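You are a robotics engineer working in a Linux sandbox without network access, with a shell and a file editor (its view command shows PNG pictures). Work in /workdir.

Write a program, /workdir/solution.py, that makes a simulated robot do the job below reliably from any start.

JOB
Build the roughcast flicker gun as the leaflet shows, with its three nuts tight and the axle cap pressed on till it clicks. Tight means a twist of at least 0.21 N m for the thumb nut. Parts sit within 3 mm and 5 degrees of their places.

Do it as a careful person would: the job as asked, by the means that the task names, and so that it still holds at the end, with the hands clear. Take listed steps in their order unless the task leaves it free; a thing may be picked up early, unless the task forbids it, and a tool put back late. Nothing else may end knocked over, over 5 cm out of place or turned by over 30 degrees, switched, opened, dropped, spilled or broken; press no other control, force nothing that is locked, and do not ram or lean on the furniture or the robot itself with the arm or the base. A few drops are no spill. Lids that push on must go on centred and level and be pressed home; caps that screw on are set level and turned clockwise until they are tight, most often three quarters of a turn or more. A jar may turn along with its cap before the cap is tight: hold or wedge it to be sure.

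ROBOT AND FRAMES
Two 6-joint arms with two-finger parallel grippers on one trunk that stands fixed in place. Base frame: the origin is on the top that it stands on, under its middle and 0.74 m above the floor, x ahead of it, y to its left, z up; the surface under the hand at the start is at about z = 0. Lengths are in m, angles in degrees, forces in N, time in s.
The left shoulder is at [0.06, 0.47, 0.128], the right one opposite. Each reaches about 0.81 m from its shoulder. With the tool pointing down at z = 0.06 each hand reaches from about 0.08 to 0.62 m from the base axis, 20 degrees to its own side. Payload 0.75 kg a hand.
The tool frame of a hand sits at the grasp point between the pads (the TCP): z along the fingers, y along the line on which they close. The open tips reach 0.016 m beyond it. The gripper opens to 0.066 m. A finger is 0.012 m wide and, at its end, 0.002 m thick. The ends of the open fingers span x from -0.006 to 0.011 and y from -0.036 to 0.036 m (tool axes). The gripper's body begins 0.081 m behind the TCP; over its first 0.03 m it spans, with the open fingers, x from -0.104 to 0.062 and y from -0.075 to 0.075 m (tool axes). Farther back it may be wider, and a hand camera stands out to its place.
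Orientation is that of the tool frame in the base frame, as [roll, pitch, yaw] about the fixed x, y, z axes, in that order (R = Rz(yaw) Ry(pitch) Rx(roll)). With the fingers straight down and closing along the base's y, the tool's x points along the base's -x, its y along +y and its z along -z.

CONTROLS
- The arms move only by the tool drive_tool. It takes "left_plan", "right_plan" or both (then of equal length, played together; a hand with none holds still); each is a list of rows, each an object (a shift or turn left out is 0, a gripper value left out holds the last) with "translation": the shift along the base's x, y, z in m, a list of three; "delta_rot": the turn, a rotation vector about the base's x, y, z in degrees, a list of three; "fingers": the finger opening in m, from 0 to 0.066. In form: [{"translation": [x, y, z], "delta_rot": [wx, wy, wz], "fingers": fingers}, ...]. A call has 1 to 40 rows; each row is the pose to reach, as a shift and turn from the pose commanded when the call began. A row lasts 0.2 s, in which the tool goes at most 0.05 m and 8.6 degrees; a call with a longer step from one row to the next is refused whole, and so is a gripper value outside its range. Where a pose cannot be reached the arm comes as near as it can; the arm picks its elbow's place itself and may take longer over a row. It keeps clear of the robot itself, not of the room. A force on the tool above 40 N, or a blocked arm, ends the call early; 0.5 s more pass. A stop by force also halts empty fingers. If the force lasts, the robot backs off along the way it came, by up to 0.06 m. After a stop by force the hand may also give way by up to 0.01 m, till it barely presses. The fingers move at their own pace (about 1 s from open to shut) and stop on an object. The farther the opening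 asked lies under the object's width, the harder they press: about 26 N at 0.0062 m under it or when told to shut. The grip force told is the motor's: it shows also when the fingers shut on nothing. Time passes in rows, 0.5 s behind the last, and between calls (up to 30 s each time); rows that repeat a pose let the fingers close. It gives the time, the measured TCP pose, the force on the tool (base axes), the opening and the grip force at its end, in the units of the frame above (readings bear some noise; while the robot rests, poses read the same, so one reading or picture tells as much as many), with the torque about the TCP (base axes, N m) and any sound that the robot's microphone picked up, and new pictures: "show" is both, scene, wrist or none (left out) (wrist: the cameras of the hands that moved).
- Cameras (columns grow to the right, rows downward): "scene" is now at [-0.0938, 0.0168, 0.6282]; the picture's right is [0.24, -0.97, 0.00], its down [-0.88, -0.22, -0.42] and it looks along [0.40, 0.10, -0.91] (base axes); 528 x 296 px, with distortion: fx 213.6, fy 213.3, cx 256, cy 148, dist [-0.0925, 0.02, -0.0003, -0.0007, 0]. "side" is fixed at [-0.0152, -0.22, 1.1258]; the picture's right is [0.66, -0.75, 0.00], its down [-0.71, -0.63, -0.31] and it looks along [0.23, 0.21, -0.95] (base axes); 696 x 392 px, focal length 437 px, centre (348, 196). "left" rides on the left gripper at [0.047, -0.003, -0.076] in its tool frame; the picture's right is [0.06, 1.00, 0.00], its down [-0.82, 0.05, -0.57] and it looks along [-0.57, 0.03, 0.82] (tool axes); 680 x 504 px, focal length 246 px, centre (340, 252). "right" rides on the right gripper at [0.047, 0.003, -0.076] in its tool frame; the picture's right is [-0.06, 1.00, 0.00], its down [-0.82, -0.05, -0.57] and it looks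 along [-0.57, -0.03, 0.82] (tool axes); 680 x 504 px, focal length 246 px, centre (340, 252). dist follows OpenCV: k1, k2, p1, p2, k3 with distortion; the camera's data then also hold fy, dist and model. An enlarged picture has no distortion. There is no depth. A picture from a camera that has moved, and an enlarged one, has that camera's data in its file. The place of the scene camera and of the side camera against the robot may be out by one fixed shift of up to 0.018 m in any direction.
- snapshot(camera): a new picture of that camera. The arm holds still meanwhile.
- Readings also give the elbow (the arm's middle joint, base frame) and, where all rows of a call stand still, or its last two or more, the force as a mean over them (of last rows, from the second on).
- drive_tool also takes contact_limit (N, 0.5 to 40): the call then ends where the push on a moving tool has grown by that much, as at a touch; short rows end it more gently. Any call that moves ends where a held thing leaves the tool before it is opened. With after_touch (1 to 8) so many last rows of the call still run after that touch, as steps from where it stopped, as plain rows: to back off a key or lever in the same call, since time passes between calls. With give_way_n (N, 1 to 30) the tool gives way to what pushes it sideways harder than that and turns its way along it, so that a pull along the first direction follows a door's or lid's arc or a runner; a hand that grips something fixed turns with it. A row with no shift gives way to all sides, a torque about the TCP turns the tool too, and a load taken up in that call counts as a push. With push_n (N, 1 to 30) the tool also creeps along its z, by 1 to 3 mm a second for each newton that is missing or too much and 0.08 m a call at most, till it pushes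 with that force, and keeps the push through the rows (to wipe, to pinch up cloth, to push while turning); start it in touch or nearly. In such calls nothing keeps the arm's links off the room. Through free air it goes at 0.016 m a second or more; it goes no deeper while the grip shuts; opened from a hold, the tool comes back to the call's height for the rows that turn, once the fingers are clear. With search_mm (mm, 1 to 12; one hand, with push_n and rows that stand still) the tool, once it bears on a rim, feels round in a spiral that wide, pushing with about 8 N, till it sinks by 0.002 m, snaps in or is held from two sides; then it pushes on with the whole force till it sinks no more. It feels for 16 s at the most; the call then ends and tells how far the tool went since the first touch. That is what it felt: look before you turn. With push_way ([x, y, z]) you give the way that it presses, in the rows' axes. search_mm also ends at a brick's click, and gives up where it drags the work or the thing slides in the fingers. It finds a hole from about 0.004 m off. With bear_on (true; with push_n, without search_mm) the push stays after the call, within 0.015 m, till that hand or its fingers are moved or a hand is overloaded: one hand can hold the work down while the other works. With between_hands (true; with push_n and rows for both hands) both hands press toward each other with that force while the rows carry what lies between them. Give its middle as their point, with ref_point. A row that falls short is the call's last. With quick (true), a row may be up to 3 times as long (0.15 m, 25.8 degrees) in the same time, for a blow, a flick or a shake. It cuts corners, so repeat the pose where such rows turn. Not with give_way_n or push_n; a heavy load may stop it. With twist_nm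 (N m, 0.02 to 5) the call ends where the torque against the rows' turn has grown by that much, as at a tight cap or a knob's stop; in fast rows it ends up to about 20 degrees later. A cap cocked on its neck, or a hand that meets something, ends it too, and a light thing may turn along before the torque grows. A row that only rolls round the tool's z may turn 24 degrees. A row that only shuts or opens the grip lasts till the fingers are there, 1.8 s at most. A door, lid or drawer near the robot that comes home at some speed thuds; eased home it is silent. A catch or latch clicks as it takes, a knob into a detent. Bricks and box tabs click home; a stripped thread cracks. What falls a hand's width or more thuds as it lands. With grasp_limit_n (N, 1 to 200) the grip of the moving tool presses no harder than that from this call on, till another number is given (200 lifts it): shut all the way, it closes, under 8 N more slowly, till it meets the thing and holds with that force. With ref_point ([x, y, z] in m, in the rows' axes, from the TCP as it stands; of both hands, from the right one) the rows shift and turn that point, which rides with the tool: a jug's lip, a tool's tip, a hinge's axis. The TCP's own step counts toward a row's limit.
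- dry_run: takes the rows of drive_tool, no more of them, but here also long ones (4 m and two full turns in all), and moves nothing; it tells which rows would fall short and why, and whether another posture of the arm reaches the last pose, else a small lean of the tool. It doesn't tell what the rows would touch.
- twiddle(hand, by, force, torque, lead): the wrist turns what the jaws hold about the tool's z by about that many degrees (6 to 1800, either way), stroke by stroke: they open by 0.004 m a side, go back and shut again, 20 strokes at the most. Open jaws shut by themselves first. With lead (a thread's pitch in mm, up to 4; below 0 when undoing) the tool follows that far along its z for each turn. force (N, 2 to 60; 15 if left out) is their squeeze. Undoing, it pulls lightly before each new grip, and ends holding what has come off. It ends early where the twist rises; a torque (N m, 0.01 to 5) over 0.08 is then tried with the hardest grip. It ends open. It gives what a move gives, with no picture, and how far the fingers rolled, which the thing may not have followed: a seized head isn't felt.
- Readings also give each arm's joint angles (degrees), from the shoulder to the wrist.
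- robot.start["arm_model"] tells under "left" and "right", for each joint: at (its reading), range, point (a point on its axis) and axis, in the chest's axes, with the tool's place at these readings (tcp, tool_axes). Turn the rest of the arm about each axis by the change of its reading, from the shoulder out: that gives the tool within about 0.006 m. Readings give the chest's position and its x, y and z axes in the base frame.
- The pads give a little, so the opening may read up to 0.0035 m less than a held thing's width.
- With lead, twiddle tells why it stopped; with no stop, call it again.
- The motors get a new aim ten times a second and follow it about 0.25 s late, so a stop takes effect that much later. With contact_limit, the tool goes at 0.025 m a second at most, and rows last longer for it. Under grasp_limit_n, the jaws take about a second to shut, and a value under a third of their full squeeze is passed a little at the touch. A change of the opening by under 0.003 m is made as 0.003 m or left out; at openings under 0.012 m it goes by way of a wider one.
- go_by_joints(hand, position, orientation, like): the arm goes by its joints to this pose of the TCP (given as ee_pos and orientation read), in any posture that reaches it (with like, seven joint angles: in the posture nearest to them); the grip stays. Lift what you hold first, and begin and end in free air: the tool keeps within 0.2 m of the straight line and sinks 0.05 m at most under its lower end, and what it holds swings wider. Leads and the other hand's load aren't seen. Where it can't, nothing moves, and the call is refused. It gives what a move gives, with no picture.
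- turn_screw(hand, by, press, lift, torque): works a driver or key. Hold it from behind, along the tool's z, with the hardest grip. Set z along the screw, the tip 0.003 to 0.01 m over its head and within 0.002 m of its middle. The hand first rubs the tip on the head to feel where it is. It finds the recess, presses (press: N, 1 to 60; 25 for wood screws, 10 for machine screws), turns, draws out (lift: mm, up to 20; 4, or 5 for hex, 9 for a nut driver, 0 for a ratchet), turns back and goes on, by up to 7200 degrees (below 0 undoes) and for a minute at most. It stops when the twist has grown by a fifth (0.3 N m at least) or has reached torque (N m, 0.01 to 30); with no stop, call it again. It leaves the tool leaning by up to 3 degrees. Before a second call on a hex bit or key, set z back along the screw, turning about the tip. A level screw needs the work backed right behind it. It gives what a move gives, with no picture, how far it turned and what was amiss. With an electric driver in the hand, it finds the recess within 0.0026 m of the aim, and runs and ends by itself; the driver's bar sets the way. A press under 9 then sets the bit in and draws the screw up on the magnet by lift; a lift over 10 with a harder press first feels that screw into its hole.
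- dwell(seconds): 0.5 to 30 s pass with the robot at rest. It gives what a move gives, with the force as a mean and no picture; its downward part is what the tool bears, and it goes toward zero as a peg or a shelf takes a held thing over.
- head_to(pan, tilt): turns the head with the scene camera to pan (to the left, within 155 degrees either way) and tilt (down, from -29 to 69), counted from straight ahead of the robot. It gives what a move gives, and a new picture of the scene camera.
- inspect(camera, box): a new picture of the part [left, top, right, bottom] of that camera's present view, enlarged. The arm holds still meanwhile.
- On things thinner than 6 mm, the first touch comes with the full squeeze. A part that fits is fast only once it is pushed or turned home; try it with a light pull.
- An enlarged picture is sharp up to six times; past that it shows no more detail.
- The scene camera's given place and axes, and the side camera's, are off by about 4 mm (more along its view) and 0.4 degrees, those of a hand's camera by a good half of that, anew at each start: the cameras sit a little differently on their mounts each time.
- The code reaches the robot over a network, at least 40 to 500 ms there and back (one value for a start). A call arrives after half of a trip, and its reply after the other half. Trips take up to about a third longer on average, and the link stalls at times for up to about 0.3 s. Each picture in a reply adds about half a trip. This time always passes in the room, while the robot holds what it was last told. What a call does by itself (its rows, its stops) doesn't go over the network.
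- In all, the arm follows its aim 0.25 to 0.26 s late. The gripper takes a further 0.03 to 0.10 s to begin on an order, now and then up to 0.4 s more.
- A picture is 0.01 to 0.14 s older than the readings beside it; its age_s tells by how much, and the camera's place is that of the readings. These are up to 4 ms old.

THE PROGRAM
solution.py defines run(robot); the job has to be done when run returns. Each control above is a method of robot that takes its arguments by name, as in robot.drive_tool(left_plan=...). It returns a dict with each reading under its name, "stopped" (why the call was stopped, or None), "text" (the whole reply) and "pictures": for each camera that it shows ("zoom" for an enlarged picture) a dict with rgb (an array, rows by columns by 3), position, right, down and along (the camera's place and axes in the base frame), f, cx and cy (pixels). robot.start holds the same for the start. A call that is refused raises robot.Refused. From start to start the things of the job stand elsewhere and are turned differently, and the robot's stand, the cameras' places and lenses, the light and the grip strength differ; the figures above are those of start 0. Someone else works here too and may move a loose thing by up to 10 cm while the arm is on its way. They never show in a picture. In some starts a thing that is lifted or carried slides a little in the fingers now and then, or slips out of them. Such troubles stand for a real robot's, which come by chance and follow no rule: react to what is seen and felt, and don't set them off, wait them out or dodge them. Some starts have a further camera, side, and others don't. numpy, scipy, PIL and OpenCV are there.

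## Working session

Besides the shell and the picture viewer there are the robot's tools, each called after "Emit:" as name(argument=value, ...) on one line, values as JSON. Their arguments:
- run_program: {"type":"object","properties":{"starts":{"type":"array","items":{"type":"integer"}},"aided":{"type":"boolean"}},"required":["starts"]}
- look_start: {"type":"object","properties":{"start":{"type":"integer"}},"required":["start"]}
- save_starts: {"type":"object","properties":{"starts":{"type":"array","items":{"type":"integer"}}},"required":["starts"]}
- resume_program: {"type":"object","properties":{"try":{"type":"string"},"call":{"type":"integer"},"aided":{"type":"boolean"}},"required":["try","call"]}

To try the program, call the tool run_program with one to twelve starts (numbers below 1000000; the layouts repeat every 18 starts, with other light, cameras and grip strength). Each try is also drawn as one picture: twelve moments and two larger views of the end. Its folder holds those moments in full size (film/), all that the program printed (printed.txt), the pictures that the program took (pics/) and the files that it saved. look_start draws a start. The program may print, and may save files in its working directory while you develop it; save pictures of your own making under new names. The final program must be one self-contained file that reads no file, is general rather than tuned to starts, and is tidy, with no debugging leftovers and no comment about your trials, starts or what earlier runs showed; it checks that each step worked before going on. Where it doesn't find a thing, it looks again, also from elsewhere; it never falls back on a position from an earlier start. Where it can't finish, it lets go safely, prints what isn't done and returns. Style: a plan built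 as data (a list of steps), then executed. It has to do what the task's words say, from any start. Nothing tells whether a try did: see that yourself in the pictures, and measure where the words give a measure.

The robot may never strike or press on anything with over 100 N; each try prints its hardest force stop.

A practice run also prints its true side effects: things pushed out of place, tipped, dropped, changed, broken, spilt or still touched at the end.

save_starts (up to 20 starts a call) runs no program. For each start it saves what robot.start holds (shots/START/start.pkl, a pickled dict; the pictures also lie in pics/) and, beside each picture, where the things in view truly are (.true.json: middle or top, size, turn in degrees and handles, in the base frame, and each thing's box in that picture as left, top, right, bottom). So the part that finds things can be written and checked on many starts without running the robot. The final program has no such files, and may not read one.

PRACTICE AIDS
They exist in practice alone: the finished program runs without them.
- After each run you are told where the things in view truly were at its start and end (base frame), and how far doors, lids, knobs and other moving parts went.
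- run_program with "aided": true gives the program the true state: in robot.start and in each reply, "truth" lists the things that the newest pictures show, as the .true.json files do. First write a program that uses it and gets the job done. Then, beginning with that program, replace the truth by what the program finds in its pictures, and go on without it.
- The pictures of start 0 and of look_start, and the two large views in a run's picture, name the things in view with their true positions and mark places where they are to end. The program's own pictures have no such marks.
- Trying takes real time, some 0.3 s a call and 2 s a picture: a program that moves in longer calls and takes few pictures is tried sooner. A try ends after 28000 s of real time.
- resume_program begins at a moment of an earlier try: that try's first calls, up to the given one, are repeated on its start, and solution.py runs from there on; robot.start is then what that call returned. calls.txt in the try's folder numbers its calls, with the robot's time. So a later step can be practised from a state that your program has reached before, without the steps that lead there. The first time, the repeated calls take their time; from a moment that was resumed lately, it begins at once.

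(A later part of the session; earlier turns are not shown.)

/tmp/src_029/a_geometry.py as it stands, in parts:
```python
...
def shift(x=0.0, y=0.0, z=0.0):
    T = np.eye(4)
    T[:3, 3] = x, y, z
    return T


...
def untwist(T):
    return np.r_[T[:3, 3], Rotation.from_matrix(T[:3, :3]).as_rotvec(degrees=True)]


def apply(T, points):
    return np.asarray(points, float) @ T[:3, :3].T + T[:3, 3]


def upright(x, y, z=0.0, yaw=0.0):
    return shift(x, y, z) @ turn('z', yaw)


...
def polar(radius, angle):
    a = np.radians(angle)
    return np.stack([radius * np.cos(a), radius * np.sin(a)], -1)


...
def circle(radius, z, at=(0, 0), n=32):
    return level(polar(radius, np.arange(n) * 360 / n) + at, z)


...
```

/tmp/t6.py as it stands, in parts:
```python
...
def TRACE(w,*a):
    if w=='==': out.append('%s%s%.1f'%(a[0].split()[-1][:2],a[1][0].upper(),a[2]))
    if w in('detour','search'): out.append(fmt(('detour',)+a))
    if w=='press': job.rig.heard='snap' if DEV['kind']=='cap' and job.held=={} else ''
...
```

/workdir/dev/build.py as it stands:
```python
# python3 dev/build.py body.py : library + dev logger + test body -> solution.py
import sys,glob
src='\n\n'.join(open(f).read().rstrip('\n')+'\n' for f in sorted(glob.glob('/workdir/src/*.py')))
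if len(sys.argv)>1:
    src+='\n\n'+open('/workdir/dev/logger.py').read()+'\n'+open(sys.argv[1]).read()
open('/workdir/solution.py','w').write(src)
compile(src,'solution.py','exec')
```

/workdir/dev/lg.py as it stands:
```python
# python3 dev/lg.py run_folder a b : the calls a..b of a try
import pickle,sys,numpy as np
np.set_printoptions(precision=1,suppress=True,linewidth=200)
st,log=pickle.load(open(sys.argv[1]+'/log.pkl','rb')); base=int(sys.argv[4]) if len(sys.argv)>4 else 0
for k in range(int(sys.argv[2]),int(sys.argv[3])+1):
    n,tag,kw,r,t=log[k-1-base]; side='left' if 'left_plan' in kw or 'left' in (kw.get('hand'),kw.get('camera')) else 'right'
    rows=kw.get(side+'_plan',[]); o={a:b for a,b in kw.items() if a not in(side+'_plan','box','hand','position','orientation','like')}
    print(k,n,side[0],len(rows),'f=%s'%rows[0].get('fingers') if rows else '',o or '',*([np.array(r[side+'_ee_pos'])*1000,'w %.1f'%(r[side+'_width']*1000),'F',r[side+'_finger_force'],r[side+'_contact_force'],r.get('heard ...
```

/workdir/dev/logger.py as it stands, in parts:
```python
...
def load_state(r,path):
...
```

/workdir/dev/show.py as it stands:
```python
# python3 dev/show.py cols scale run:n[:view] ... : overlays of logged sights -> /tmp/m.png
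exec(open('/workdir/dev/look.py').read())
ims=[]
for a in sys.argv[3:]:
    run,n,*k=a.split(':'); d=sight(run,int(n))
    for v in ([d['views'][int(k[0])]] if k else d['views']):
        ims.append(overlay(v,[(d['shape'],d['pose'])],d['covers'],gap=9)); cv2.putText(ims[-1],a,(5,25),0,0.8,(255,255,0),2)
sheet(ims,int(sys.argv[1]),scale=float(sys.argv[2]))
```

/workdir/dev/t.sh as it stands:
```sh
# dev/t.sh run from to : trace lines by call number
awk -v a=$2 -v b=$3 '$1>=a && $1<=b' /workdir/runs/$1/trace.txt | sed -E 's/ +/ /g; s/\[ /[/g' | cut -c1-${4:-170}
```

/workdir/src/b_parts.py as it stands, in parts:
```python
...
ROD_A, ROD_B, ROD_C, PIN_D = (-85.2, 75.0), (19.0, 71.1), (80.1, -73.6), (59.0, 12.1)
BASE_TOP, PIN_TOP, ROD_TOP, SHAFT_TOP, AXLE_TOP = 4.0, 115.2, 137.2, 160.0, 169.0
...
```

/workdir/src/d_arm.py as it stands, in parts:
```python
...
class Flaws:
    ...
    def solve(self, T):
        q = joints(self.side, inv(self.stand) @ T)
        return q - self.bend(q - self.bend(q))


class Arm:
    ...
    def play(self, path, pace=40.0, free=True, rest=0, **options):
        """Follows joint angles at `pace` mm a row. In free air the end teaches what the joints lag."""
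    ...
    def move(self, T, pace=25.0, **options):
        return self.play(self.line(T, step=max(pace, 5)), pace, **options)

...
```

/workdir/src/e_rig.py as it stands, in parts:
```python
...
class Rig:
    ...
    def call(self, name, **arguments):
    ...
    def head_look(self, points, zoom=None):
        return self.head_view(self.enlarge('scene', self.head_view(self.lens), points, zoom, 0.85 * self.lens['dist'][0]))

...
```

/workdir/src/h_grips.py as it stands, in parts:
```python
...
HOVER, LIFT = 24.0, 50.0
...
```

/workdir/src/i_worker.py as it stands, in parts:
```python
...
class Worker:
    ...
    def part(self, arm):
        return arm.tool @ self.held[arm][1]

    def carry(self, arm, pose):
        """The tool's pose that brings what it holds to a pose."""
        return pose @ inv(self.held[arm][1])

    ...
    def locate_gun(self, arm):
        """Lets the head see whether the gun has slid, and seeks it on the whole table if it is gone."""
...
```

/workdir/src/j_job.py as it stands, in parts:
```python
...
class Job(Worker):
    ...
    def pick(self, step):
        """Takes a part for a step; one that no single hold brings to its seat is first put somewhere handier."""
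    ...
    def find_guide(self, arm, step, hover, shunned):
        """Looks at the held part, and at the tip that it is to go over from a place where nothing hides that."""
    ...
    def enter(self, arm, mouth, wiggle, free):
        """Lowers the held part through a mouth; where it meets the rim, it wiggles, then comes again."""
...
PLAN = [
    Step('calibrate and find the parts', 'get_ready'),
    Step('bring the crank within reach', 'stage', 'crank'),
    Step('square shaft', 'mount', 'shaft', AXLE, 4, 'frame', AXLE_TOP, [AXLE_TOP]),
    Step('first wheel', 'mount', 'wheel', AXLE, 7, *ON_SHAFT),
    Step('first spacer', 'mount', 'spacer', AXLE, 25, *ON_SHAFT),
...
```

```bash
cd /workdir; dev/t.sh 031_start29 560 700 140; python3 dev/lg.py runs/031_start29 626 640 | cut -c1-260
```

```text
560 872s sight#103 nut <172.6 208.7 51.8 y-21.4 t0.9> d [-2.5 2.5 -0.3 0.4 -0.6 -8.7] m 0.68/0.59 seen 0.95
560 872s in hand 25.20 [-2.55 2.65 -0.42 0.44 -0.56 -8.69]
561 872s sight#104 plate <310.8 134.3 117.0 y-86.4 t0.0> d [-0.6 1.1 -0. -0. 0. -0.3] m 0.81/0.78 seen 0.83
564 882s sight#105 nut <402.5 131.0 163.2 y123.8 t0.1> d [-0.1 -0.1 -0.1 -0.1 0.2 0.1] m 0.76/0.73 seen 0.94
564 882s in hand 25.20 [-0.04 -0.03 -0.15 -0.08 0.16 0.05]
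565 882s sight#106 rod <381.7 119.9 -0.5 y-86.4 t0.0> d [-0.2 -1.2 -0.4 -0. -0. -0. ] m 0.78/0.73 seen 0.73
567 886s above [0.69 0.56 4.81 0.01 -0.06 -0.06]
568 888s peck [-0.09 0.12 -4.99 0.01 -0.06 -0.03] [0.4 -0.5 1.9]
569 888s down [0.42 0.43 -0.67 0. -0.29 -0.01] [-1.4 -0.8 5.4] None
573 891s sight#107 nut <381.5 120.0 128.8 y123.6 t0.1> d [0.2 0.2 -0.2 0.1 0.1 0. ] m 0.77/0.74 seen 0.94
573 891s seated set on the second nut (0.34 0.15) 1.51
573 891s STATE s16 573
581 900s sight#108 nut <382.1 119.7 128.7 y123.7 t0.2> d [-0.6 -0.3 -0.1 -0. 0.1 0.1] m 0.80/0.73 seen 0.94
582 902s regrip [0.72 -0.24 0.63] 0.23
584 908s stroke 164.57 0.08 25.20 [1.8 -4. 0.7] False
589 913s sight#109 nut <382.0 119.9 127.7 y169.3 t0.1> d [0.1 -0.2 -1. 0. 0.1 14.9] m 0.80/0.75 seen 0.94
590 915s regrip [0.91 -0.31 0.18] 0.13
592 921s stroke 164.63 0.07 25.20 [-0.6 -2.7 -0.3] False
597 927s sight#110 nut <382.0 119.7 126.6 y-175.2 t0.1> d [0.1 0.2 -1.1 0.1 0.1 -15. ] m 0.80/0.74 seen 0.94
598 929s regrip [-1.26 -0.81 -1.25] 0.33
600 934s stroke 164.65 0.04 25.50 [-4. 4.6 2.9] False
605 940s sight#111 nut <382.7 122.9 125.6 y-130.7 t0.1> d [-2.4 -2.1 -1. 0.1 -0. 13.8] m 0.79/0.75 seen 0.98
606 942s regrip [0.39 0.27 -1.11] 0.27
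608 948s stroke 164.44 0.06 25.20 [3.3 -4.5 1.1] False
613 954s sight#112 nut <382.7 122.9 124.4 y-85.8 t0.1> d [-0.1 -0. -1.2 0.1 -0.1 14.4] m 0.81/0.76 seen 0.94
614 956s regrip [-0.72 1.04 -0.06] 0.15
616 961s stroke 164.55 0.09 25.20 [0.1 -1.2 6.1] False
621 967s sight#113 nut <383.1 123.1 123.4 y-40.4 t0.1> d [0.1 0.3 -1. 0.1 -0.1 14.9] m 0.81/0.79 seen 0.94
622 969s regrip [-0.68 -1.57 -0.4 ] 0.11
624 974s stroke 164.42 0.11 25.50 [-3.6 4.1 4.1] False
629 980s sight#114 nut <384.2 125.2 122.3 y4.8 t0.1> d [0.8 2.3 -1.1 -0.1 -0.1 14.2] m 0.78/0.72 seen 0.92
630 982s regrip [-0.15 -1.53 0.31] 0.19
632 995s stroke 164.73 -0.02 8.40 [5.9 0.2 2.4] False
637 1002s sight#115 nut <387.1 142.5 134.3 y30.0 t0.4> d [12.3 12.4 11.9 0.3 0.3 -5.3] m 0.25/0.14 seen 0.98
638 1004s regrip [1.12 0.99 -0.1 ] 0.13
641 1009s TROUBLE tighten the second nut the fingers did not close on the nut
644 1018s sight#116 plate <313.0 153.6 116.9 y-73.3 t0.0> d [-13.9 1.6 -0.1 -0. -0. 13.1] m 0.80/0.78 seen 0.78
655 1018s survey#117 gone new missing []
663 1033s sight#118 nut <385.3 155.5 121.5 y58.1 t0.1> d [-1. 0.5 -0.9 -0.1 -0.1 9.6] m 0.78/0.73 seen 0.91
664 1035s regrip [-1.11 1.49 0.22] 0.15
666 1038s stroke -151.30 -0.09 25.50 [1. -1.9 0.2] True
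672 1043s sight#119 nut <384.6 155.8 121.6 y55.5 t0.0> d [-0.2 0.7 0.2 0. 0. 11. ] m 0.69/0.67 seen 0.89
673 1045s regrip [0.09 2.13 -0.14] 0.13
675 1047s tighten -0.01
676 1048s tighten 0.07
677 1048s tighten 0.16
678 1049s tighten 0.23
679 1050s tighten 0.34
680 1051s tighten 0.48
681 1052s tighten 0.46
683 1055s STATE s17 683
683 1055s == set on the third nut left 1.63 <54.0 313.4 -0.0 y-2.0 t0.0> <-1.6 -5.9 18.9 y-105.0 t160.0> -210 0.00
687 1063s sight#120 nut <54.5 314.9 0.3 y-3.2 t0.1> d [0.5 1.4 0.3 -0.1 -0. -1.1] m 0.80/0.80 seen 1.00
689 1066s at grip [1.23 1.31 0.06] [1.23 1.31 0.06 0.03 0.6 -0.26]
690 1067s shut 25.20 [1.23 1.32 1.03 0.02 0.5 -0.27]
693 1069s sight#121 nut <55.3 312.4 50.2 y5.9 t0.8> d [0.9 -0.5 -0.5 0.4 0.1 8.9] m 0.68/0.61 seen 0.99
693 1069s in hand 25.20 [0.95 -0.33 -0.56 0.41 0.05 8.89]
694 1069s sight#122 plate <312.9 153.7 116.9 y-73.3 t0.0> d [0.3 1.6 -0.1 -0. -0. 0. ] m 0.80/0.78 seen 0.78
697 1076s sight#123 nut <296.5 73.1 160.5 y77.2 t0.3> d [-0.3 -0.3 -0.3 -0.1 0. -0. ] m 0.65/0.60 seen 0.97
697 1076s in hand 25.20 [-0. -0.05 -0.16 -0.13 0.03 0. ]
698 1076s sight#124 rod <263.9 55.7 0.0 y-73.3 t0.0> d [-0.4 -1.5 0. -0. 0. -0. ] m 0.82/0.80 seen 0.73
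700 1080s above [0.18 0.1 8.14 -0.51 0.14 0.39]
626 drive_tool l 1 f=None  [382.7 113.  154.7] w 52.5 F 0.1 [0.9, 0.9, -2.5]  
627 drive_tool l 15 f=None  [383.2 111.1 159.5] w 52.5 F 0.0 [1.0, 0.1, -2.4]  
628 snapshot l 0  {'camera': 'left'}
629 inspect l 0  {'camera': 'left'}
630 drive_tool l 3 f=None  [389.  119.  139.8] w 52.5 F 0.1 [0.7, -1.3, 3.1]  
631 drive_tool l 1 f=0.0 {'grasp_limit_n': 14} [387.6 118.5 138. ] w 27.0 F 12.2 [-3.7, 1.3, 0.4]  
632 drive_tool l 39 f=None {'twist_nm': 0.16} [403.7 127.4 137.4] w 8.4 F 9.0 [5.9, 0.2, 2.4]  
633 drive_tool l 2 f=0.052  [389.3 112.3 137.8] w 51.6 F 0.0 [6.8, -8.5, 0.5]  
634 drive_tool l 1 f=None  [385.1 114.6 155.1] w 52.2 F 0.1 [1.4, 0.5, -2.5]  
635 drive_tool l 15 f=None  [384.8 112.2 158.1] w 52.2 F 0.0 [4.5, -4.9, -0.1]  
636 snapshot l 0  {'camera': 'left'}
637 inspect l 0  {'camera': 'left'}
638 drive_tool l 3 f=None  [387.3 116.7 140.2] w 52.2 F 0.0 [1.5, -0.1, 1.8]  
639 drive_tool l 1 f=0.0 {'grasp_limit_n': 14} [388.  117.4 138.1] w 0.0 F 0.0 [1.6, -1.2, 1.3]  
640 drive_tool l 1 f=0.052  [387.9 117.8 137.8] w 51.9 F 0.0 [-0.7, -0.2, 0.6]  
```

```bash
cd /workdir; grep -a "plate <" runs/031_start27/trace.txt | sed -E 's/ +/ /g' | cut -c1-150 | tail -8; n=$(grep -a -B1 "gun sought" runs/031_start27/trace.txt | grep -o "sight#[0-9]*" | cut -d# -f2 | xargs); python3 dev/show.py 2 0.8 $(for k in $n; do echo 031_start27:$k; done)
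```

```text
510 816s sight#93 plate <430.7 401.7 46.7 y-90.5 t0.3> d [-0.1 -0.3 -0. 0.1 -0. -0. ] m 0.73/0.63 seen 0.72
514 824s sight#95 plate <341.8 135.8 190.5 y-85.5 t0.7> d [-0.1 0.2 0.2 -0.1 0. 0. ] m 0.67/0.57 seen 0.71
524 837s sight#96 plate <346.3 138.0 117.0 y-85.1 t0.1> d [-0.7 1.2 0. -0.1 -0. -0.1] m 0.73/0.66 seen 0.75
535 852s sight#99 plate <346.0 137.9 117.1 y-85.1 t0.0> d [-0.6 0.9 0.1 0. -0. -0.1] m 0.80/0.79 seen 0.86
663 1054s sight#115 plate <346.4 138.7 117.0 y-84.8 t0.0> d [-0.4 1.8 -0. -0. -0. 0.3] m 0.78/0.76 seen 0.80
801 1266s sight#131 plate <346.3 139.3 117.0 y-84.7 t0.0> d [-0.3 1.2 -0. -0. 0. 0.1] m 0.49/0.32 seen 0.77
923 1454s sight#145 plate <345.5 139.8 117.0 y-85.1 t0.0> d [ 0.2 1. 0. -0. 0. -0.3] m 0.57/0.43 seen 0.72
967 1526s sight#155 plate <345.5 139.7 117.1 y-85.1 t0.0> d [-1.3 0.4 0.1 -0. 0. -0. ] m 0.46/0.36 seen 0.63
```

View /tmp/m.png

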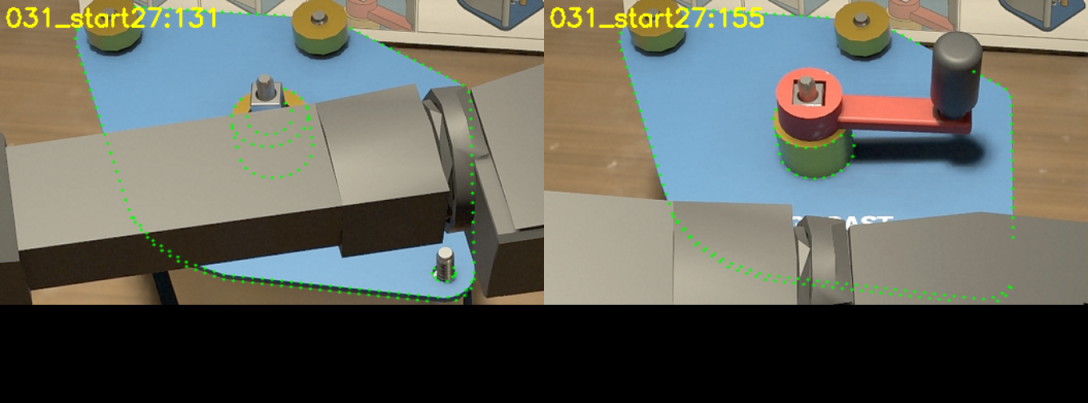

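```bash
cd /workdir; dev/t.sh 031_start25 300 480 150 | grep -v "frame\|in hand" | head -70; for s in 24 27 28 29; do awk '/== hood/,/seated hood/' runs/031_start$s/trace.txt | grep "==\|peck\|down\|seated" | sed -E 's/ +/ /g'| cut -c1-150 | tail -5; done
```

```text
300 544s sight#56 bar <336.3 458.8 14.4 y-0.0 t0.0> d [0.2 -0.2 0.4 -0. 0. 0. ] m 0.86/0.80 seen 0.85
302 548s at grip [1.51 1.79 -0.13] [1.51 1.79 -0.13 -0.37 0.2 -0.2 ]
303 549s shut 12.90 [1.61 0.62 -0.09 0.05 0.21 -0.39]
306 551s sight#57 bar <338.7 458.1 66.4 y0.2 t0.7> d [-0.3 -0.1 0. -0.3 -0.1 0. ] m 0.86/0.84 seen 0.93
310 559s sight#59 bar <284.4 -26.9 158.5 y-77.9 t0.4> d [-0. -0. -0.1 -0. 0. 0. ] m 0.78/0.76 seen 0.94
313 563s above [-2.56 0.83 5.58 0.12 0.3 -0. ]
314 564s peck [0.1 0.3 -1.71 0.11 -0.4 0.14] [3.2 -9.1 3.7]
315 567s peck [-1.08 0.2 -7.23 0.01 -0.2 0.42] [3.8 -8.5 1.4]
316 572s down [0.05 -0.16 0.59 -0.04 -0.19 0.07] [-0.7 -0.8 4.5] None
320 576s sight#61 bar <287.7 -24.2 5.4 y-77.9 t0.1> d [-0.3 -0.4 1.4 -0.1 -0.1 -0. ] m 0.79/0.74 seen 0.51
320 576s seated flicker bar (1.53 0.14) 1.53
320 576s STATE s11 320
320 576s == hood right 2.66 <372.7 -214.5 -0.0 y-90.7 t0.0> <1.4 -66.1 110.6 y180.0 t160.0> -360 0.00
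326 586s sight#62 hood <373.0 -214.1 0.1 y-90.5 t0.3> d [-0.4 0.3 0.1 0.2 0.1 0.3] m 0.62/0.57 seen 0.98
328 590s at grip [0.59 0.75 1.12] [0.59 0.75 1.12 -0.12 -0.1 -0.2 ]
329 591s shut 3.00 [0.86 0.86 1.98 -0.1 0.22 -0.55]
333 593s sight#63 hood <372.1 -208.1 48.7 y-87.4 t0.9> d [-5.5 -2.3 -1.3 -0.6 0.7 3.9] m 0.57/0.52 seen 0.84
338 601s sight#65 hood <275.1 36.6 190.7 y-92.9 t1.2> d [-0.4 0.1 -0.3 -0.2 -0.7 -0.4] m 0.63/0.58 seen 0.72
340 605s above [1.43 0.59 2.12 -0.19 -0.57 0.07]
341 606s peck [0.04 0.33 -9.36 -0.15 -0.05 0.08] [3.8 10.2 1.3]
342 610s down [-14.82 0.52 107.6 1.04 4.81 0.27] [-1.1 -2.1 -2.4] stopped in row 11 (right hand): the force on the tool changed by as much as was aske
343 611s down [-17.01 0.78 106.65 1.2 5.28 0.44] [-0.6 -2.3 0.2] stopped in row 3 (right hand): the force on the tool changed by as much as was asked;
350 616s sight#67 hood <277.8 27.0 195.1 y-93.2 t5.3> d [9.6 -0.6 0.3 -0.5 -6. -0.4] m 0.61/0.60 seen 0.69
352 621s above [-0.05 -0.08 4.45 0.01 0.14 0.07]
353 622s peck [-0.24 -0.18 -6.98 0.01 -0.06 0.18] [3.8 8.5 0.3]
354 625s down [-13.5 -0.36 106.39 0.57 3.22 0.5 ] [-0.8 -1.9 -0.8] stopped in row 10 (right hand): the force on the tool changed by as much as was ask
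355 627s down [-14.26 -0.7 105.23 0.79 3.51 0.5 ] [-1.8 -3.1 -1.6] stopped in row 3 (right hand): the force on the tool changed by as much as was aske
362 632s sight#69 hood <279.1 26.7 193.5 y-93.1 t5.0> d [8.7 -0.7 0.5 -0.7 -5.1 -0.2] m 0.63/0.60 seen 0.74
364 636s above [0.77 -0.62 6.42 -0.04 0.03 0.03]
365 638s peck [-0.03 -0.16 -6.8 -0. 0.13 0.03] [3.5 7.6 0. ]
366 641s down [-12.74 -0.13 107.48 0.65 2.91 0.32] [-0.6 0.2 -1.1] stopped in row 9 (right hand): the force on the tool changed by as much as was aske
367 642s down [-14.12 -0.65 105.71 0.55 3.33 0.33] [-0.4 -2.8 -0.5] stopped in row 3 (right hand): the force on the tool changed by as much as was ask
374 648s sight#71 hood <279.0 26.6 195.2 y-93.0 t4.8> d [8.4 0.2 -0.1 0.3 -4.9 -0.3] m 0.63/0.60 seen 0.73
376 652s above [-0.93 -2.29 1.39 -0.09 -0.15 0.41]
377 653s peck [-1.8 -0.99 -6.81 0.09 -0.07 0.38] [0.5 0.8 1.1]
378 656s down [-13.01 0.3 105.68 0.52 3.11 -0.01] [-0.5 -1.7 -1.1] stopped in row 10 (right hand): the force on the tool changed by as much as was ask
379 658s down [-14.2 -1.06 103.36 0.48 3.37 0.43] [-0.8 -3.3 0.7] stopped in row 4 (right hand): the force on the tool changed by as much as was asked
386 662s sight#73 hood <279.0 29.7 196.5 y-92.9 t3.2> d [6.4 -0. 0.3 -0. -3.6 -0.1] m 0.56/0.51 seen 0.74
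388 667s above [-1.47 -1.27 3.39 -0.11 -0.2 0.32]
389 668s peck [-0.52 -0.57 -9. 0.05 -0.19 0.16] [0.7 2.6 0.7]
390 671s down [-10.97 -1.17 103.31 0.97 2.63 0.48] [-1.9 -2. -4. ] stopped in row 11 (right hand): the force on the tool changed by as much as was ask
391 673s down [-9.22 -1.14 101.09 0.68 2.32 0.65] [-0.8 -3.1 -2.3] stopped in row 4 (right hand): the force on the tool changed by as much as was aske
392 675s TROUBLE hood it does not go on
398 687s sight#74 hood <201.4 -206.0 31.2 y-93.4 t1.5> d [3.4 -0.3 0.5 -0. -1.6 -0.2] m 0.64/0.52 seen 0.82
405 694s sight#75 hood <201.8 -201.1 -1.6 y-94.1 t0.3> d [1. 1.8 -1.6 0. -0.3 -1.4] m 0.64/0.54 seen 0.80
418 711s survey#77 gone new (cap <495.8 -265.9 -0.0 y0.0 t0.0>) missing []
418 711s == hood right 3.03 <201.8 -201.1 -1.6 y-94.1 t0.3> <1.4 -66.1 110.6 y180.0 t160.0> -360 0.00
423 723s sight#78 hood <202.4 -201.0 -0.7 y-93.6 t0.5> d [-0.1 0.6 1. 0.4 0.2 0.5] m 0.61/0.56 seen 0.83
425 727s at grip [0.29 -0.39 -0.25] [0.29 -0.39 -0.25 -0.08 -0.22 -0.22]
426 729s shut 3.00 [0.18 0.16 0. -0.11 -0.26 -0.03]
430 730s sight#79 hood <201.2 -197.0 46.9 y-89.0 t0.8> d [-5.2 -1.7 -0.1 -1.1 0.9 4.9] m 0.62/0.55 seen 0.79
435 740s sight#81 hood <280.6 34.8 191.0 y-94.0 t1.1> d [-0.7 0.1 -0.3 -0.3 -0.8 -1.1] m 0.62/0.55 seen 0.70
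437 744s above [-0.97 -0.26 1.42 -0.32 -0.07 0.23]
438 746s peck [-0.31 -0.83 -7.97 -0.35 0.07 0.13] [3.6 10.8 0.9]
439 749s down [-15.4 0.89 108.45 0.87 4.68 0.47] [0.3 -2.8 -2.5] stopped in row 11 (right hand): the force on the tool changed by as much as was asked
440 750s down [-18.45 0.75 107.15 0.98 5.34 0.72] [-1.7 -1.5 1.1] stopped in row 3 (right hand): the force on the tool changed by as much as was asked
447 756s sight#83 hood <274.9 24.3 189.8 y-92.9 t6.3> d [10.8 -0.9 -0.2 0. -6.2 -0.4] m 0.61/0.57 seen 0.69
449 760s above [-0.14 -1.18 5.78 -0.11 0.06 0.29]
450 761s peck [-0.43 -1.59 -4.86 -0.17 0.11 0.18] [3.2 7.8 1.4]
451 764s down [-13.45 -0.17 107.32 0.7 3.66 0.41] [-0.7 -1.5 -3.3] stopped in row 10 (right hand): the force on the tool changed by as much as was ask
452 766s down [-15.68 -0.2 106.21 0.78 4.13 0.62] [-0.2 -1.7 1. ] stopped in row 3 (right hand): the force on the tool changed by as much as was asked
459 771s sight#85 hood <276.6 26.2 192.3 y-93.1 t5.0> d [8.5 -0.5 0.2 -0.4 -5. -0.5] m 0.61/0.60 seen 0.72
461 775s above [-1.14 -0.49 9.52 0. 0.53 -0.08]
462 777s peck [-0.41 -0.27 -3.8 0.15 0.28 0.17] [3.9 8. -0.6]
463 780s down [-11.46 0.17 106.64 0.64 2.41 0.16] [-0.9 -0.5 -2.9] stopped in row 9 (right hand): the force on the tool changed by as much as was aske
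464 782s down [-11.29 -0.52 104.81 0.79 2.35 0.5 ] [-1.2 -2.6 -2.6] stopped in row 3 (right hand): the force on the tool changed by as much as was ask
471 787s sight#87 hood <278.9 28.2 193.5 y-92.8 t4.6> d [7.5 -0.4 0.3 -0.3 -4.5 -0.3] m 0.62/0.58 seen 0.73
473 791s above [-0.94 -0.98 3.38 -0.1 -0.32 -0.02]
474 792s peck [-0.81 -1.1 -9.91 0.07 -0.37 0.24] [1.2 4.1 0.1]
475 794s down [-11.19 0.71 107.02 0.59 2.32 0.25] [-0.2 0. -2.6] stopped in row 8 (right hand): the force on the tool changed by as much as was asked;
333 542s == hood right 3.63 <368.5 -212.3 -0.0 y179.8 t0.0> <-13.9 -64.7 110.6 y165.0 t150.0> -360 0.00
354 569s peck [ 0.32 -1.18 -9.7 -0.11 -0.46 0.2 ] [ 4.3 8.9 -0.9]
355 576s down [ 0.18 -0.95 0.18 -0.31 -0.42 0.3 ] [ 0. -1.9 -0.1] stopped in row 26 (right hand): the force on the tool changed by as much as was aske
360 579s seated hood (0.88 0.21) 1.23
474 766s == hood left 6.09 <431.0 -121.9 -0.1 y-90.3 t0.0> <-5.2 -66.1 110.1 y-0.0 t140.0> -360 0.00
494 791s peck [-0.03 0.03 -8.21 -0.42 0.38 -0.12] [-0.6 -0.6 -0.1]
495 797s down [-0.06 0.09 -0.01 -0.08 -0.2 0.45] [0.2 0.5 4.7] None
500 801s seated hood (0.94 0.34) 1.21
389 632s peck [-2.3 -3.99 -0.14 -0.18 0.81 -0.2 ] [2.5 7.9 3. ]
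390 634s peck [-2.83 -3.03 -0.68 0.33 0.81 0.59] [2.1 6.8 1.5]
393 637s peck [-1.09 -0.59 -5.69 -0.15 0.47 -0.13] [ 3.3 8.7 -0.3]
394 644s down [ 0.19 -0.71 -0.3 0.06 0.13 0.05] [ 1. -0.9 0.6] None
399 647s seated hood (1.31 0.16) 1.27
360 577s == hood left 0.72 <200.5 -119.8 0.0 y-85.6 t0.1> <-46.3 -47.1 110.1 y-45.0 t170.0> 0 0.00
398 622s == hood left 0.94 <204.3 -117.3 0.1 y-84.7 t0.2> <-66.1 -2.5 109.0 y0.0 t180.0> 0 0.00
419 654s peck [-0.69 0.6 -4.44 0.09 -0.03 -0.07] [ 2.7 -4. 1. ]
420 661s down [-1.01 0.21 -0.91 0.03 0.02 -0.04] [ 0.6 -0.4 3.8] None
425 665s seated hood (0.99 0.11) 1.29
```

```bash
cd /workdir; rm -rf /tmp/src_031; cp -r src /tmp/src_031; cat > /tmp/body.py <<'E'
def go(r):
    job=load_state(r,'/workdir/runs/031_start25/state_s11.pkl'); step=PLAN[12]
    hold=job.pick(step); arm=hold.arm
    for trial,(dx,dy,dw) in enumerate([(0,0,0),(2,0,0),(-2,0,0),(0,2,0),(0,-2,0),(0,0,1),(0,0,-1),(4,0,0),(-4,0,0),(0,4,0),(0,-4,0)]):
        for _ in range(3):
            job.locate_gun(arm)
            hover=job.carry(arm,shift(z=step.top+HOVER-step.seat)@job.bench.seat(step,hold.spin))
            job.find_guide(arm,step,hover,[])
            seat=job.bench.seat(step,hold.spin)
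            arm.move(job.carry(arm,shift(z=step.top+12-step.seat)@seat),15)
            if job.enter(arm,shift(z=ROD_TOP-step.seat)@seat,1.2,True): break
            arm.move(hover,10,free=False)
        off=shift(50,0)@upright(dx,dy,0,dw)@shift(-50,0); zs=[]
        for z in (120,116,113,110,107,104,101):
            arm.move(job.carry(arm,seat@off@shift(z=z)),3,free=False,rest=1)
            u=untwist(inv(seat)@job.part(arm)); zs.append('%.1f'%u[2])
        TRACE('TRIAL',(dx,dy,dw),*zs,u,arm.force)
        if trial==0:
            rep=job.rig.call('inspect',camera='scene',box=[150,40,370,164])
            TRACE('TRIAL truth',[ (t.get('middle'),t.get('turn')) for t in rep['truth'] if 'hood' in str(t.get('name'))] if isinstance(rep['truth'],list) else str(type(rep['truth'])))
            for at in (ROD_B,ROD_C): job.rig.head_look(apply(seat,np.r_[circle(30,90,at),circle(30,130,at)]))
        arm.move(job.carry(arm,shift(z=step.top+HOVER-step.seat)@seat),10,free=False)
E
python3 dev/build.py /tmp/body.py
```

```text
(no output)
```

Emit:
resume_program(try="031_start25", call=320, aided=true)

```text
start 25: the program ran to its end; ended at 868 s after 233 calls; force stops 0; side effects: fg hood is still touched; picture: runs/033_start25/film.png
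truly, at the start (base frame, m): flicker gun frame middle [0.277, 0.042, 0.085], turned -93.0 degrees; square shaft middle [0.265, 0.46, 0.092], turned -90.0 degrees; spring comb wheel middle [0.209, 0.224, 0.009], turned -86.0 degrees; nylon spacer middle [0.091, -0.14, 0.006], turned -39.0 degrees; spring comb wheel middle [0.191, 0.351, 0.009], turned -171.0 degrees; nylon spacer middle [0.277, -0.383, 0.006], turned 128.0 degrees; spring comb wheel middle [0.215, -0.14, 0.009], turned -90.0 degrees; nylon spacer middle [0.378, -0.488, 0.006], turned 69.0 degrees; spring comb wheel middle [0.176, -0.273, 0.009], turned 169.0 degrees; flicker bar middle [0.33, 0.46, 0.07], turned -90.0 degrees; wooden carrying handle middle [0.193, 0.442, 0.056], turned -49.0 degrees; curved hood middle [0.365, -0.222, 0.056], turned -91.0 degrees; upper side plate middle [0.383, 0.278, 0.013], turned -92.0 degrees; crank middle [0.438, 0.01, 0.025], turned -93.0 degrees; thumb nut middle [0.109, -0.026, 0.007], turned 151.0 degrees; thumb nut middle [0.011, -0.11, 0.007], turned 110.0 degrees
truly, at the end (base frame, m): flicker gun frame middle [0.277, 0.042, 0.085], turned -93.0 degrees; square shaft middle [0.273, 0.036, 0.082], turned 179.0 degrees; spring comb wheel middle [0.273, 0.036, 0.016], turned -91.0 degrees; nylon spacer middle [0.273, 0.036, 0.031], turned -16.0 degrees; spring comb wheel middle [0.273, 0.037, 0.106], turned 88.0 degrees; nylon spacer middle [0.273, 0.036, 0.091], turned 170.0 degrees; spring comb wheel middle [0.273, 0.036, 0.046], turned -92.0 degrees; nylon spacer middle [0.274, 0.036, 0.061], turned 131.0 degrees; spring comb wheel middle [0.273, 0.036, 0.076], turned 179.0 degrees; flicker bar middle [0.282, -0.023, 0.06], turned -168.0 degrees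; wooden carrying handle middle [0.351, 0.118, 0.06], turned 111.0 degrees; curved hood middle [0.269, 0.025, 0.246], turned -92.0 degrees; upper side plate middle [0.383, 0.278, 0.013], turned -92.0 degrees; crank middle [0.438, 0.01, 0.025], turned -93.0 degrees; thumb nut middle [0.109, -0.026, 0.007], turned 151.0 degrees; thumb nut middle [0.011, -0.11, 0.007], turned 110.0 degrees
wall 288 cpu 18 calls 233
```

```bash
cd /workdir; d=$(ls -d runs/* | tail -1); echo $d; grep -a "TRIAL\|Error\|Trouble" $d/trace.txt | sed -E 's/ +/ /g' | cut -c1-220; ls $d/pics | head -40 | xargs
```

```text
runs/033_start25
348 618s TRIAL (0 0 0) 117.3 114.8 112.7 113.1 112.9 112.3 111.3 [ -4.31 -1.05 111.29 0.3 1.55 0.39] [ 3.9 10.4 4.9]
349 618s TRIAL truth [(None, None)]
367 639s TRIAL (2 0 0) 121.0 117.0 113.9 113.8 113.9 113.2 112.6 [ -3.53 -0.67 112.65 0.49 1.73 0.46] [ 5.2 11.8 5.4]
383 658s TRIAL (-2 0 0) 113.2 113.8 112.8 110.8 107.3 104.8 101.6 [ -1.33 -0.72 101.57 0.35 0.07 0.26] [4. 9.5 0.4]
438 726s TRIAL (0 2 0) 124.7 119.1 117.1 113.3 113.0 112.7 111.2 [ -5.22 0.36 111.24 0.36 1.34 0.37] [1.7 9.1 4.7]
455 747s TRIAL (0 -2 0) 121.0 115.6 113.5 112.8 112.9 113.0 112.4 [ -2.98 -1.09 112.4 0.34 1.31 0.11] [2.4 7.1 3.8]
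472 768s TRIAL (0 0 1) 120.4 116.3 113.7 112.8 112.7 112.6 111.7 [ -5.48 -0.43 111.68 0.54 1.89 1.16] [4.4 9.6 4.2]
488 788s TRIAL (0 0 -1) 118.4 113.7 112.9 109.3 107.9 105.1 102.0 [ -0.19 0.46 101.96 0.03 -0.07 -0.91] [2.8 7.2 0.7]
504 807s TRIAL (4 0 0) 120.5 115.4 114.0 111.2 110.3 108.3 104.0 [ -0.07 -0.68 104.03 0.13 0.91 0.41] [ 3.8 10.3 -0.2]
520 826s TRIAL (-4 0 0) 114.8 113.8 111.9 110.8 106.5 103.5 101.3 [ -4.02 0.03 101.28 0.1 0.1 0.15] [3.5 7.2 0.8]
536 846s TRIAL (0 4 0) 117.5 115.7 113.6 113.2 112.3 111.5 110.9 [ -5.71 0.19 110.86 0.19 1.32 0.46] [1.5 7.4 4. ]
552 865s TRIAL (0 -4 0) 122.2 118.5 115.1 112.7 112.7 112.1 111.9 [ -4.15 -1.44 111.95 0.34 1.64 0.06] [4.4 9.9 4.4]
363_zoom.json 363_zoom.png 367_right.json 367_right.png 368_zoom.json 368_zoom.png 369_zoom.json 369_zoom.png 374_right.json 374_right.png 375_zoom.json 375_zoom.png 376_zoom.json 376_zoom.png 377_zoom.json 377_zoom.png 379_right.json 379_right.png 380_zoom.json 380_zoom.png 381_zoom.json 381_zoom.png 393_zoom.json 393_zoom.png 394_zoom.json 394_zoom.png 395_zoom.json 395_zoom.png 397_zoom.json 397_zoom.png 399_right.json 399_right.png 400_zoom.json 400_zoom.png 401_zoom.json 401_zoom.png 414_zoom.json 414_zoom.png 416_right.json 416_right.png
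```

```bash
cd /workdir; cat > /tmp/body.py <<'E'
def go(r):
    job=load_state(r,'/workdir/runs/031_start25/state_s11.pkl'); step=PLAN[12]
    hold=job.pick(step); arm=hold.arm
    for trial,(mode,(dx,dy,dw)) in enumerate(itertools.product(('circle','roll','both'),[(0,0,0),(2,0,0),(0,2,0),(0,-2,0),(0,0,1)])):
        for _ in range(3):
            job.locate_gun(arm)
            hover=job.carry(arm,shift(z=step.top+HOVER-step.seat)@job.bench.seat(step,hold.spin))
            job.find_guide(arm,step,hover,[])
            seat=job.bench.seat(step,hold.spin)
            arm.move(job.carry(arm,shift(z=step.top+12-step.seat)@seat),15)
            if job.enter(arm,shift(z=ROD_TOP-step.seat)@seat,1.2,True): break
            arm.move(hover,10,free=False)
        off=shift(50,0)@upright(dx,dy,0,dw)@shift(-50,0); zs=[]
        def at(z,x=0,y=0): return arm.flaws.solve(job.carry(arm,seat@off@shift(x,y,113+z)))
        def note(): zs.append('%.1f'%((job.part(arm)-seat)[2,3]-113))
        arm.play([at(9),at(5),at(1),at(-3),at(-6)],free=False); note()
        for k in range(3):
            if float(zs[-1])<-3.5: break
            if mode=='circle': arm.play([at(-6,*polar(3+k,a)) for a in range(0,361,45)]+[at(-7)],free=False)
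            if mode=='roll': arm.play([at(-7)+(0,0,0,0,0,(1.2+0.4*k)*s) for s in (1,-1,1,-1,0)],free=False)
            if mode=='both': arm.play([at(-6,*polar(3+k,a))+(0,0,0,0,0,1.2*(-1)**(a//45)) for a in range(0,361,45)]+[at(-7)],free=False)
            note()
        TRACE('TRIAL',mode,(dx,dy,dw),*zs,untwist(inv(seat)@job.part(arm)),arm.force)
        arm.move(job.carry(arm,shift(z=step.top+HOVER-step.seat)@seat),10,free=False)
E
python3 dev/build.py /tmp/body.py
```

```text
(no output)
```

Emit:
resume_program(try="031_start25", call=320, aided=true)

```text
start 25: the program ran to its end; ended at 906 s after 239 calls; force stops 0; side effects: fg hood is still touched; picture: runs/034_start25/film.png
truly, at the start (base frame, m): flicker gun frame middle [0.277, 0.042, 0.085], turned -93.0 degrees; square shaft middle [0.265, 0.46, 0.092], turned -90.0 degrees; spring comb wheel middle [0.209, 0.224, 0.009], turned -86.0 degrees; nylon spacer middle [0.091, -0.14, 0.006], turned -39.0 degrees; spring comb wheel middle [0.191, 0.351, 0.009], turned -171.0 degrees; nylon spacer middle [0.277, -0.383, 0.006], turned 128.0 degrees; spring comb wheel middle [0.215, -0.14, 0.009], turned -90.0 degrees; nylon spacer middle [0.378, -0.488, 0.006], turned 69.0 degrees; spring comb wheel middle [0.176, -0.273, 0.009], turned 169.0 degrees; flicker bar middle [0.33, 0.46, 0.07], turned -90.0 degrees; wooden carrying handle middle [0.193, 0.442, 0.056], turned -49.0 degrees; curved hood middle [0.365, -0.222, 0.056], turned -91.0 degrees; upper side plate middle [0.383, 0.278, 0.013], turned -92.0 degrees; crank middle [0.438, 0.01, 0.025], turned -93.0 degrees; thumb nut middle [0.109, -0.026, 0.007], turned 151.0 degrees; thumb nut middle [0.011, -0.11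, 0.007], turned 110.0 degrees
truly, at the end (base frame, m): flicker gun frame middle [0.276, 0.041, 0.085], turned -92.0 degrees; square shaft middle [0.273, 0.036, 0.082], turned 179.0 degrees; spring comb wheel middle [0.273, 0.035, 0.016], turned -90.0 degrees; nylon spacer middle [0.273, 0.036, 0.031], turned -16.0 degrees; spring comb wheel middle [0.273, 0.036, 0.106], turned 88.0 degrees; nylon spacer middle [0.272, 0.036, 0.091], turned 171.0 degrees; spring comb wheel middle [0.273, 0.036, 0.046], turned -92.0 degrees; nylon spacer middle [0.273, 0.035, 0.061], turned 131.0 degrees; spring comb wheel middle [0.273, 0.036, 0.076], turned 179.0 degrees; flicker bar middle [0.282, -0.024, 0.06], turned -167.0 degrees; wooden carrying handle middle [0.35, 0.118, 0.06], turned 111.0 degrees; curved hood middle [0.27, 0.028, 0.246], turned -92.0 degrees; upper side plate middle [0.383, 0.278, 0.013], turned -92.0 degrees; crank middle [0.438, 0.01, 0.025], turned -93.0 degrees; thumb nut middle [0.109, -0.026, 0.007], turned 151.0 degrees; thumb nut middle [0.011, -0.11, 0.007], turned 110.0 degrees
wall 258 cpu 22 calls 239
```

```bash
cd /workdir; d=$(ls -d runs/* | tail -1); echo $d; grep -a "TRIAL\|Error\|Trouble" $d/trace.txt | sed -E 's/ +/ /g' | cut -c1-220; grep -a "sight.*frame" $d/trace.txt | sed -E 's/ +/ /g' | cut -c1-120 | sed -n '1p;$p'
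```

```text
runs/034_start25
345 618s TRIAL circle (0 0 0) 0.0 -2.0 -1.6 -1.2 [ -2.93 -0.9 111.83 0.35 0.99 0.25] [-2. -4.9 -1.1]
357 635s TRIAL circle (2 0 0) 1.1 0.2 -8.3 [ 1.37 -1.29 104.74 -0.04 -0.08 0.35] [-3. -8. -6.1]
368 649s TRIAL circle (0 2 0) -1.6 -9.6 [ -0.49 -0.86 103.36 -0.21 -0.21 0.2 ] [-2.5 -8.4 -7.1]
398 687s TRIAL circle (0 -2 0) -2.0 -6.7 [ -0.37 -1.45 106.34 0.06 -0.3 -0.09] [-2.7 -7.5 -5.3]
415 713s TRIAL circle (0 0 1) -0.2 -1.2 -1.1 -2.2 [ -4.02 -1.68 110.77 0.13 0.77 0.91] [-2. -5.2 -1.5]
427 728s TRIAL roll (0 0 0) -3.3 -6.8 [ -2.23 -0.98 106.2 0.06 0.27 0.23] [4.3 9.3 0.6]
440 745s TRIAL roll (2 0 0) 0.0 -0.2 -0.2 -0.1 [ -1.25 -0.55 112.92 0.26 1.07 0.21] [ 1.6 4.1 -1.6]
453 762s TRIAL roll (0 2 0) -0.5 -1.0 -1.6 -1.8 [ -1.48 0.69 111.21 0.19 0.79 0.13] [ 0.6 2.4 -2. ]
466 778s TRIAL roll (0 -2 0) -0.3 -1.4 -1.0 -1.0 [ -2.84 -0.82 111.98 0.58 1.08 0.21] [ 2.2 3.2 -2.2]
479 795s TRIAL roll (0 0 1) 0.3 0.0 0.2 0.2 [ -2. -0.41 113.2 0.29 1.14 0.74] [ 0.5 2.4 -3.6]
489 807s TRIAL both (0 0 0) -8.3 [ -0.78 -0.32 104.71 0.23 -0.05 0.29] [3.6 9.2 0.3]
502 826s TRIAL both (2 0 0) 0.4 -1.1 -0.6 -7.9 [ 1.57 -0.61 105.13 0.07 -0.12 0.33] [-3.6 -7.8 -6.2]
515 846s TRIAL both (0 2 0) -0.4 -2.7 -2.1 -9.5 [ -0.24 -1.1 103.54 -0.01 -0.27 0.27] [-3.9 -7.8 -5.7]
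546 886s TRIAL both (0 -2 0) 0.4 -1.9 -6.6 [ 1.36 -1.85 106.36 0.23 -0.23 0.15] [-1.8 -6.7 -5.2]
558 903s TRIAL both (0 0 1) 1.0 -1.6 -5.4 [ -1.82 -2.57 107.55 0.03 0.22 1.24] [-2.4 -6.1 -4.4]
334 594s sight#3 frame <279.4 34.9 0.1 y-92.9 t0.0> d [ 0.2 0.2 0. -0. 0. -0. ] m 0.80/0.74 seen 0.56
548 889s sight#35 frame <278.7 34.0 0.0 y-92.2 t0.0> d [-0. -0. 0. 0. 0. 0.] m 0.79/0.69 seen 0.42
```

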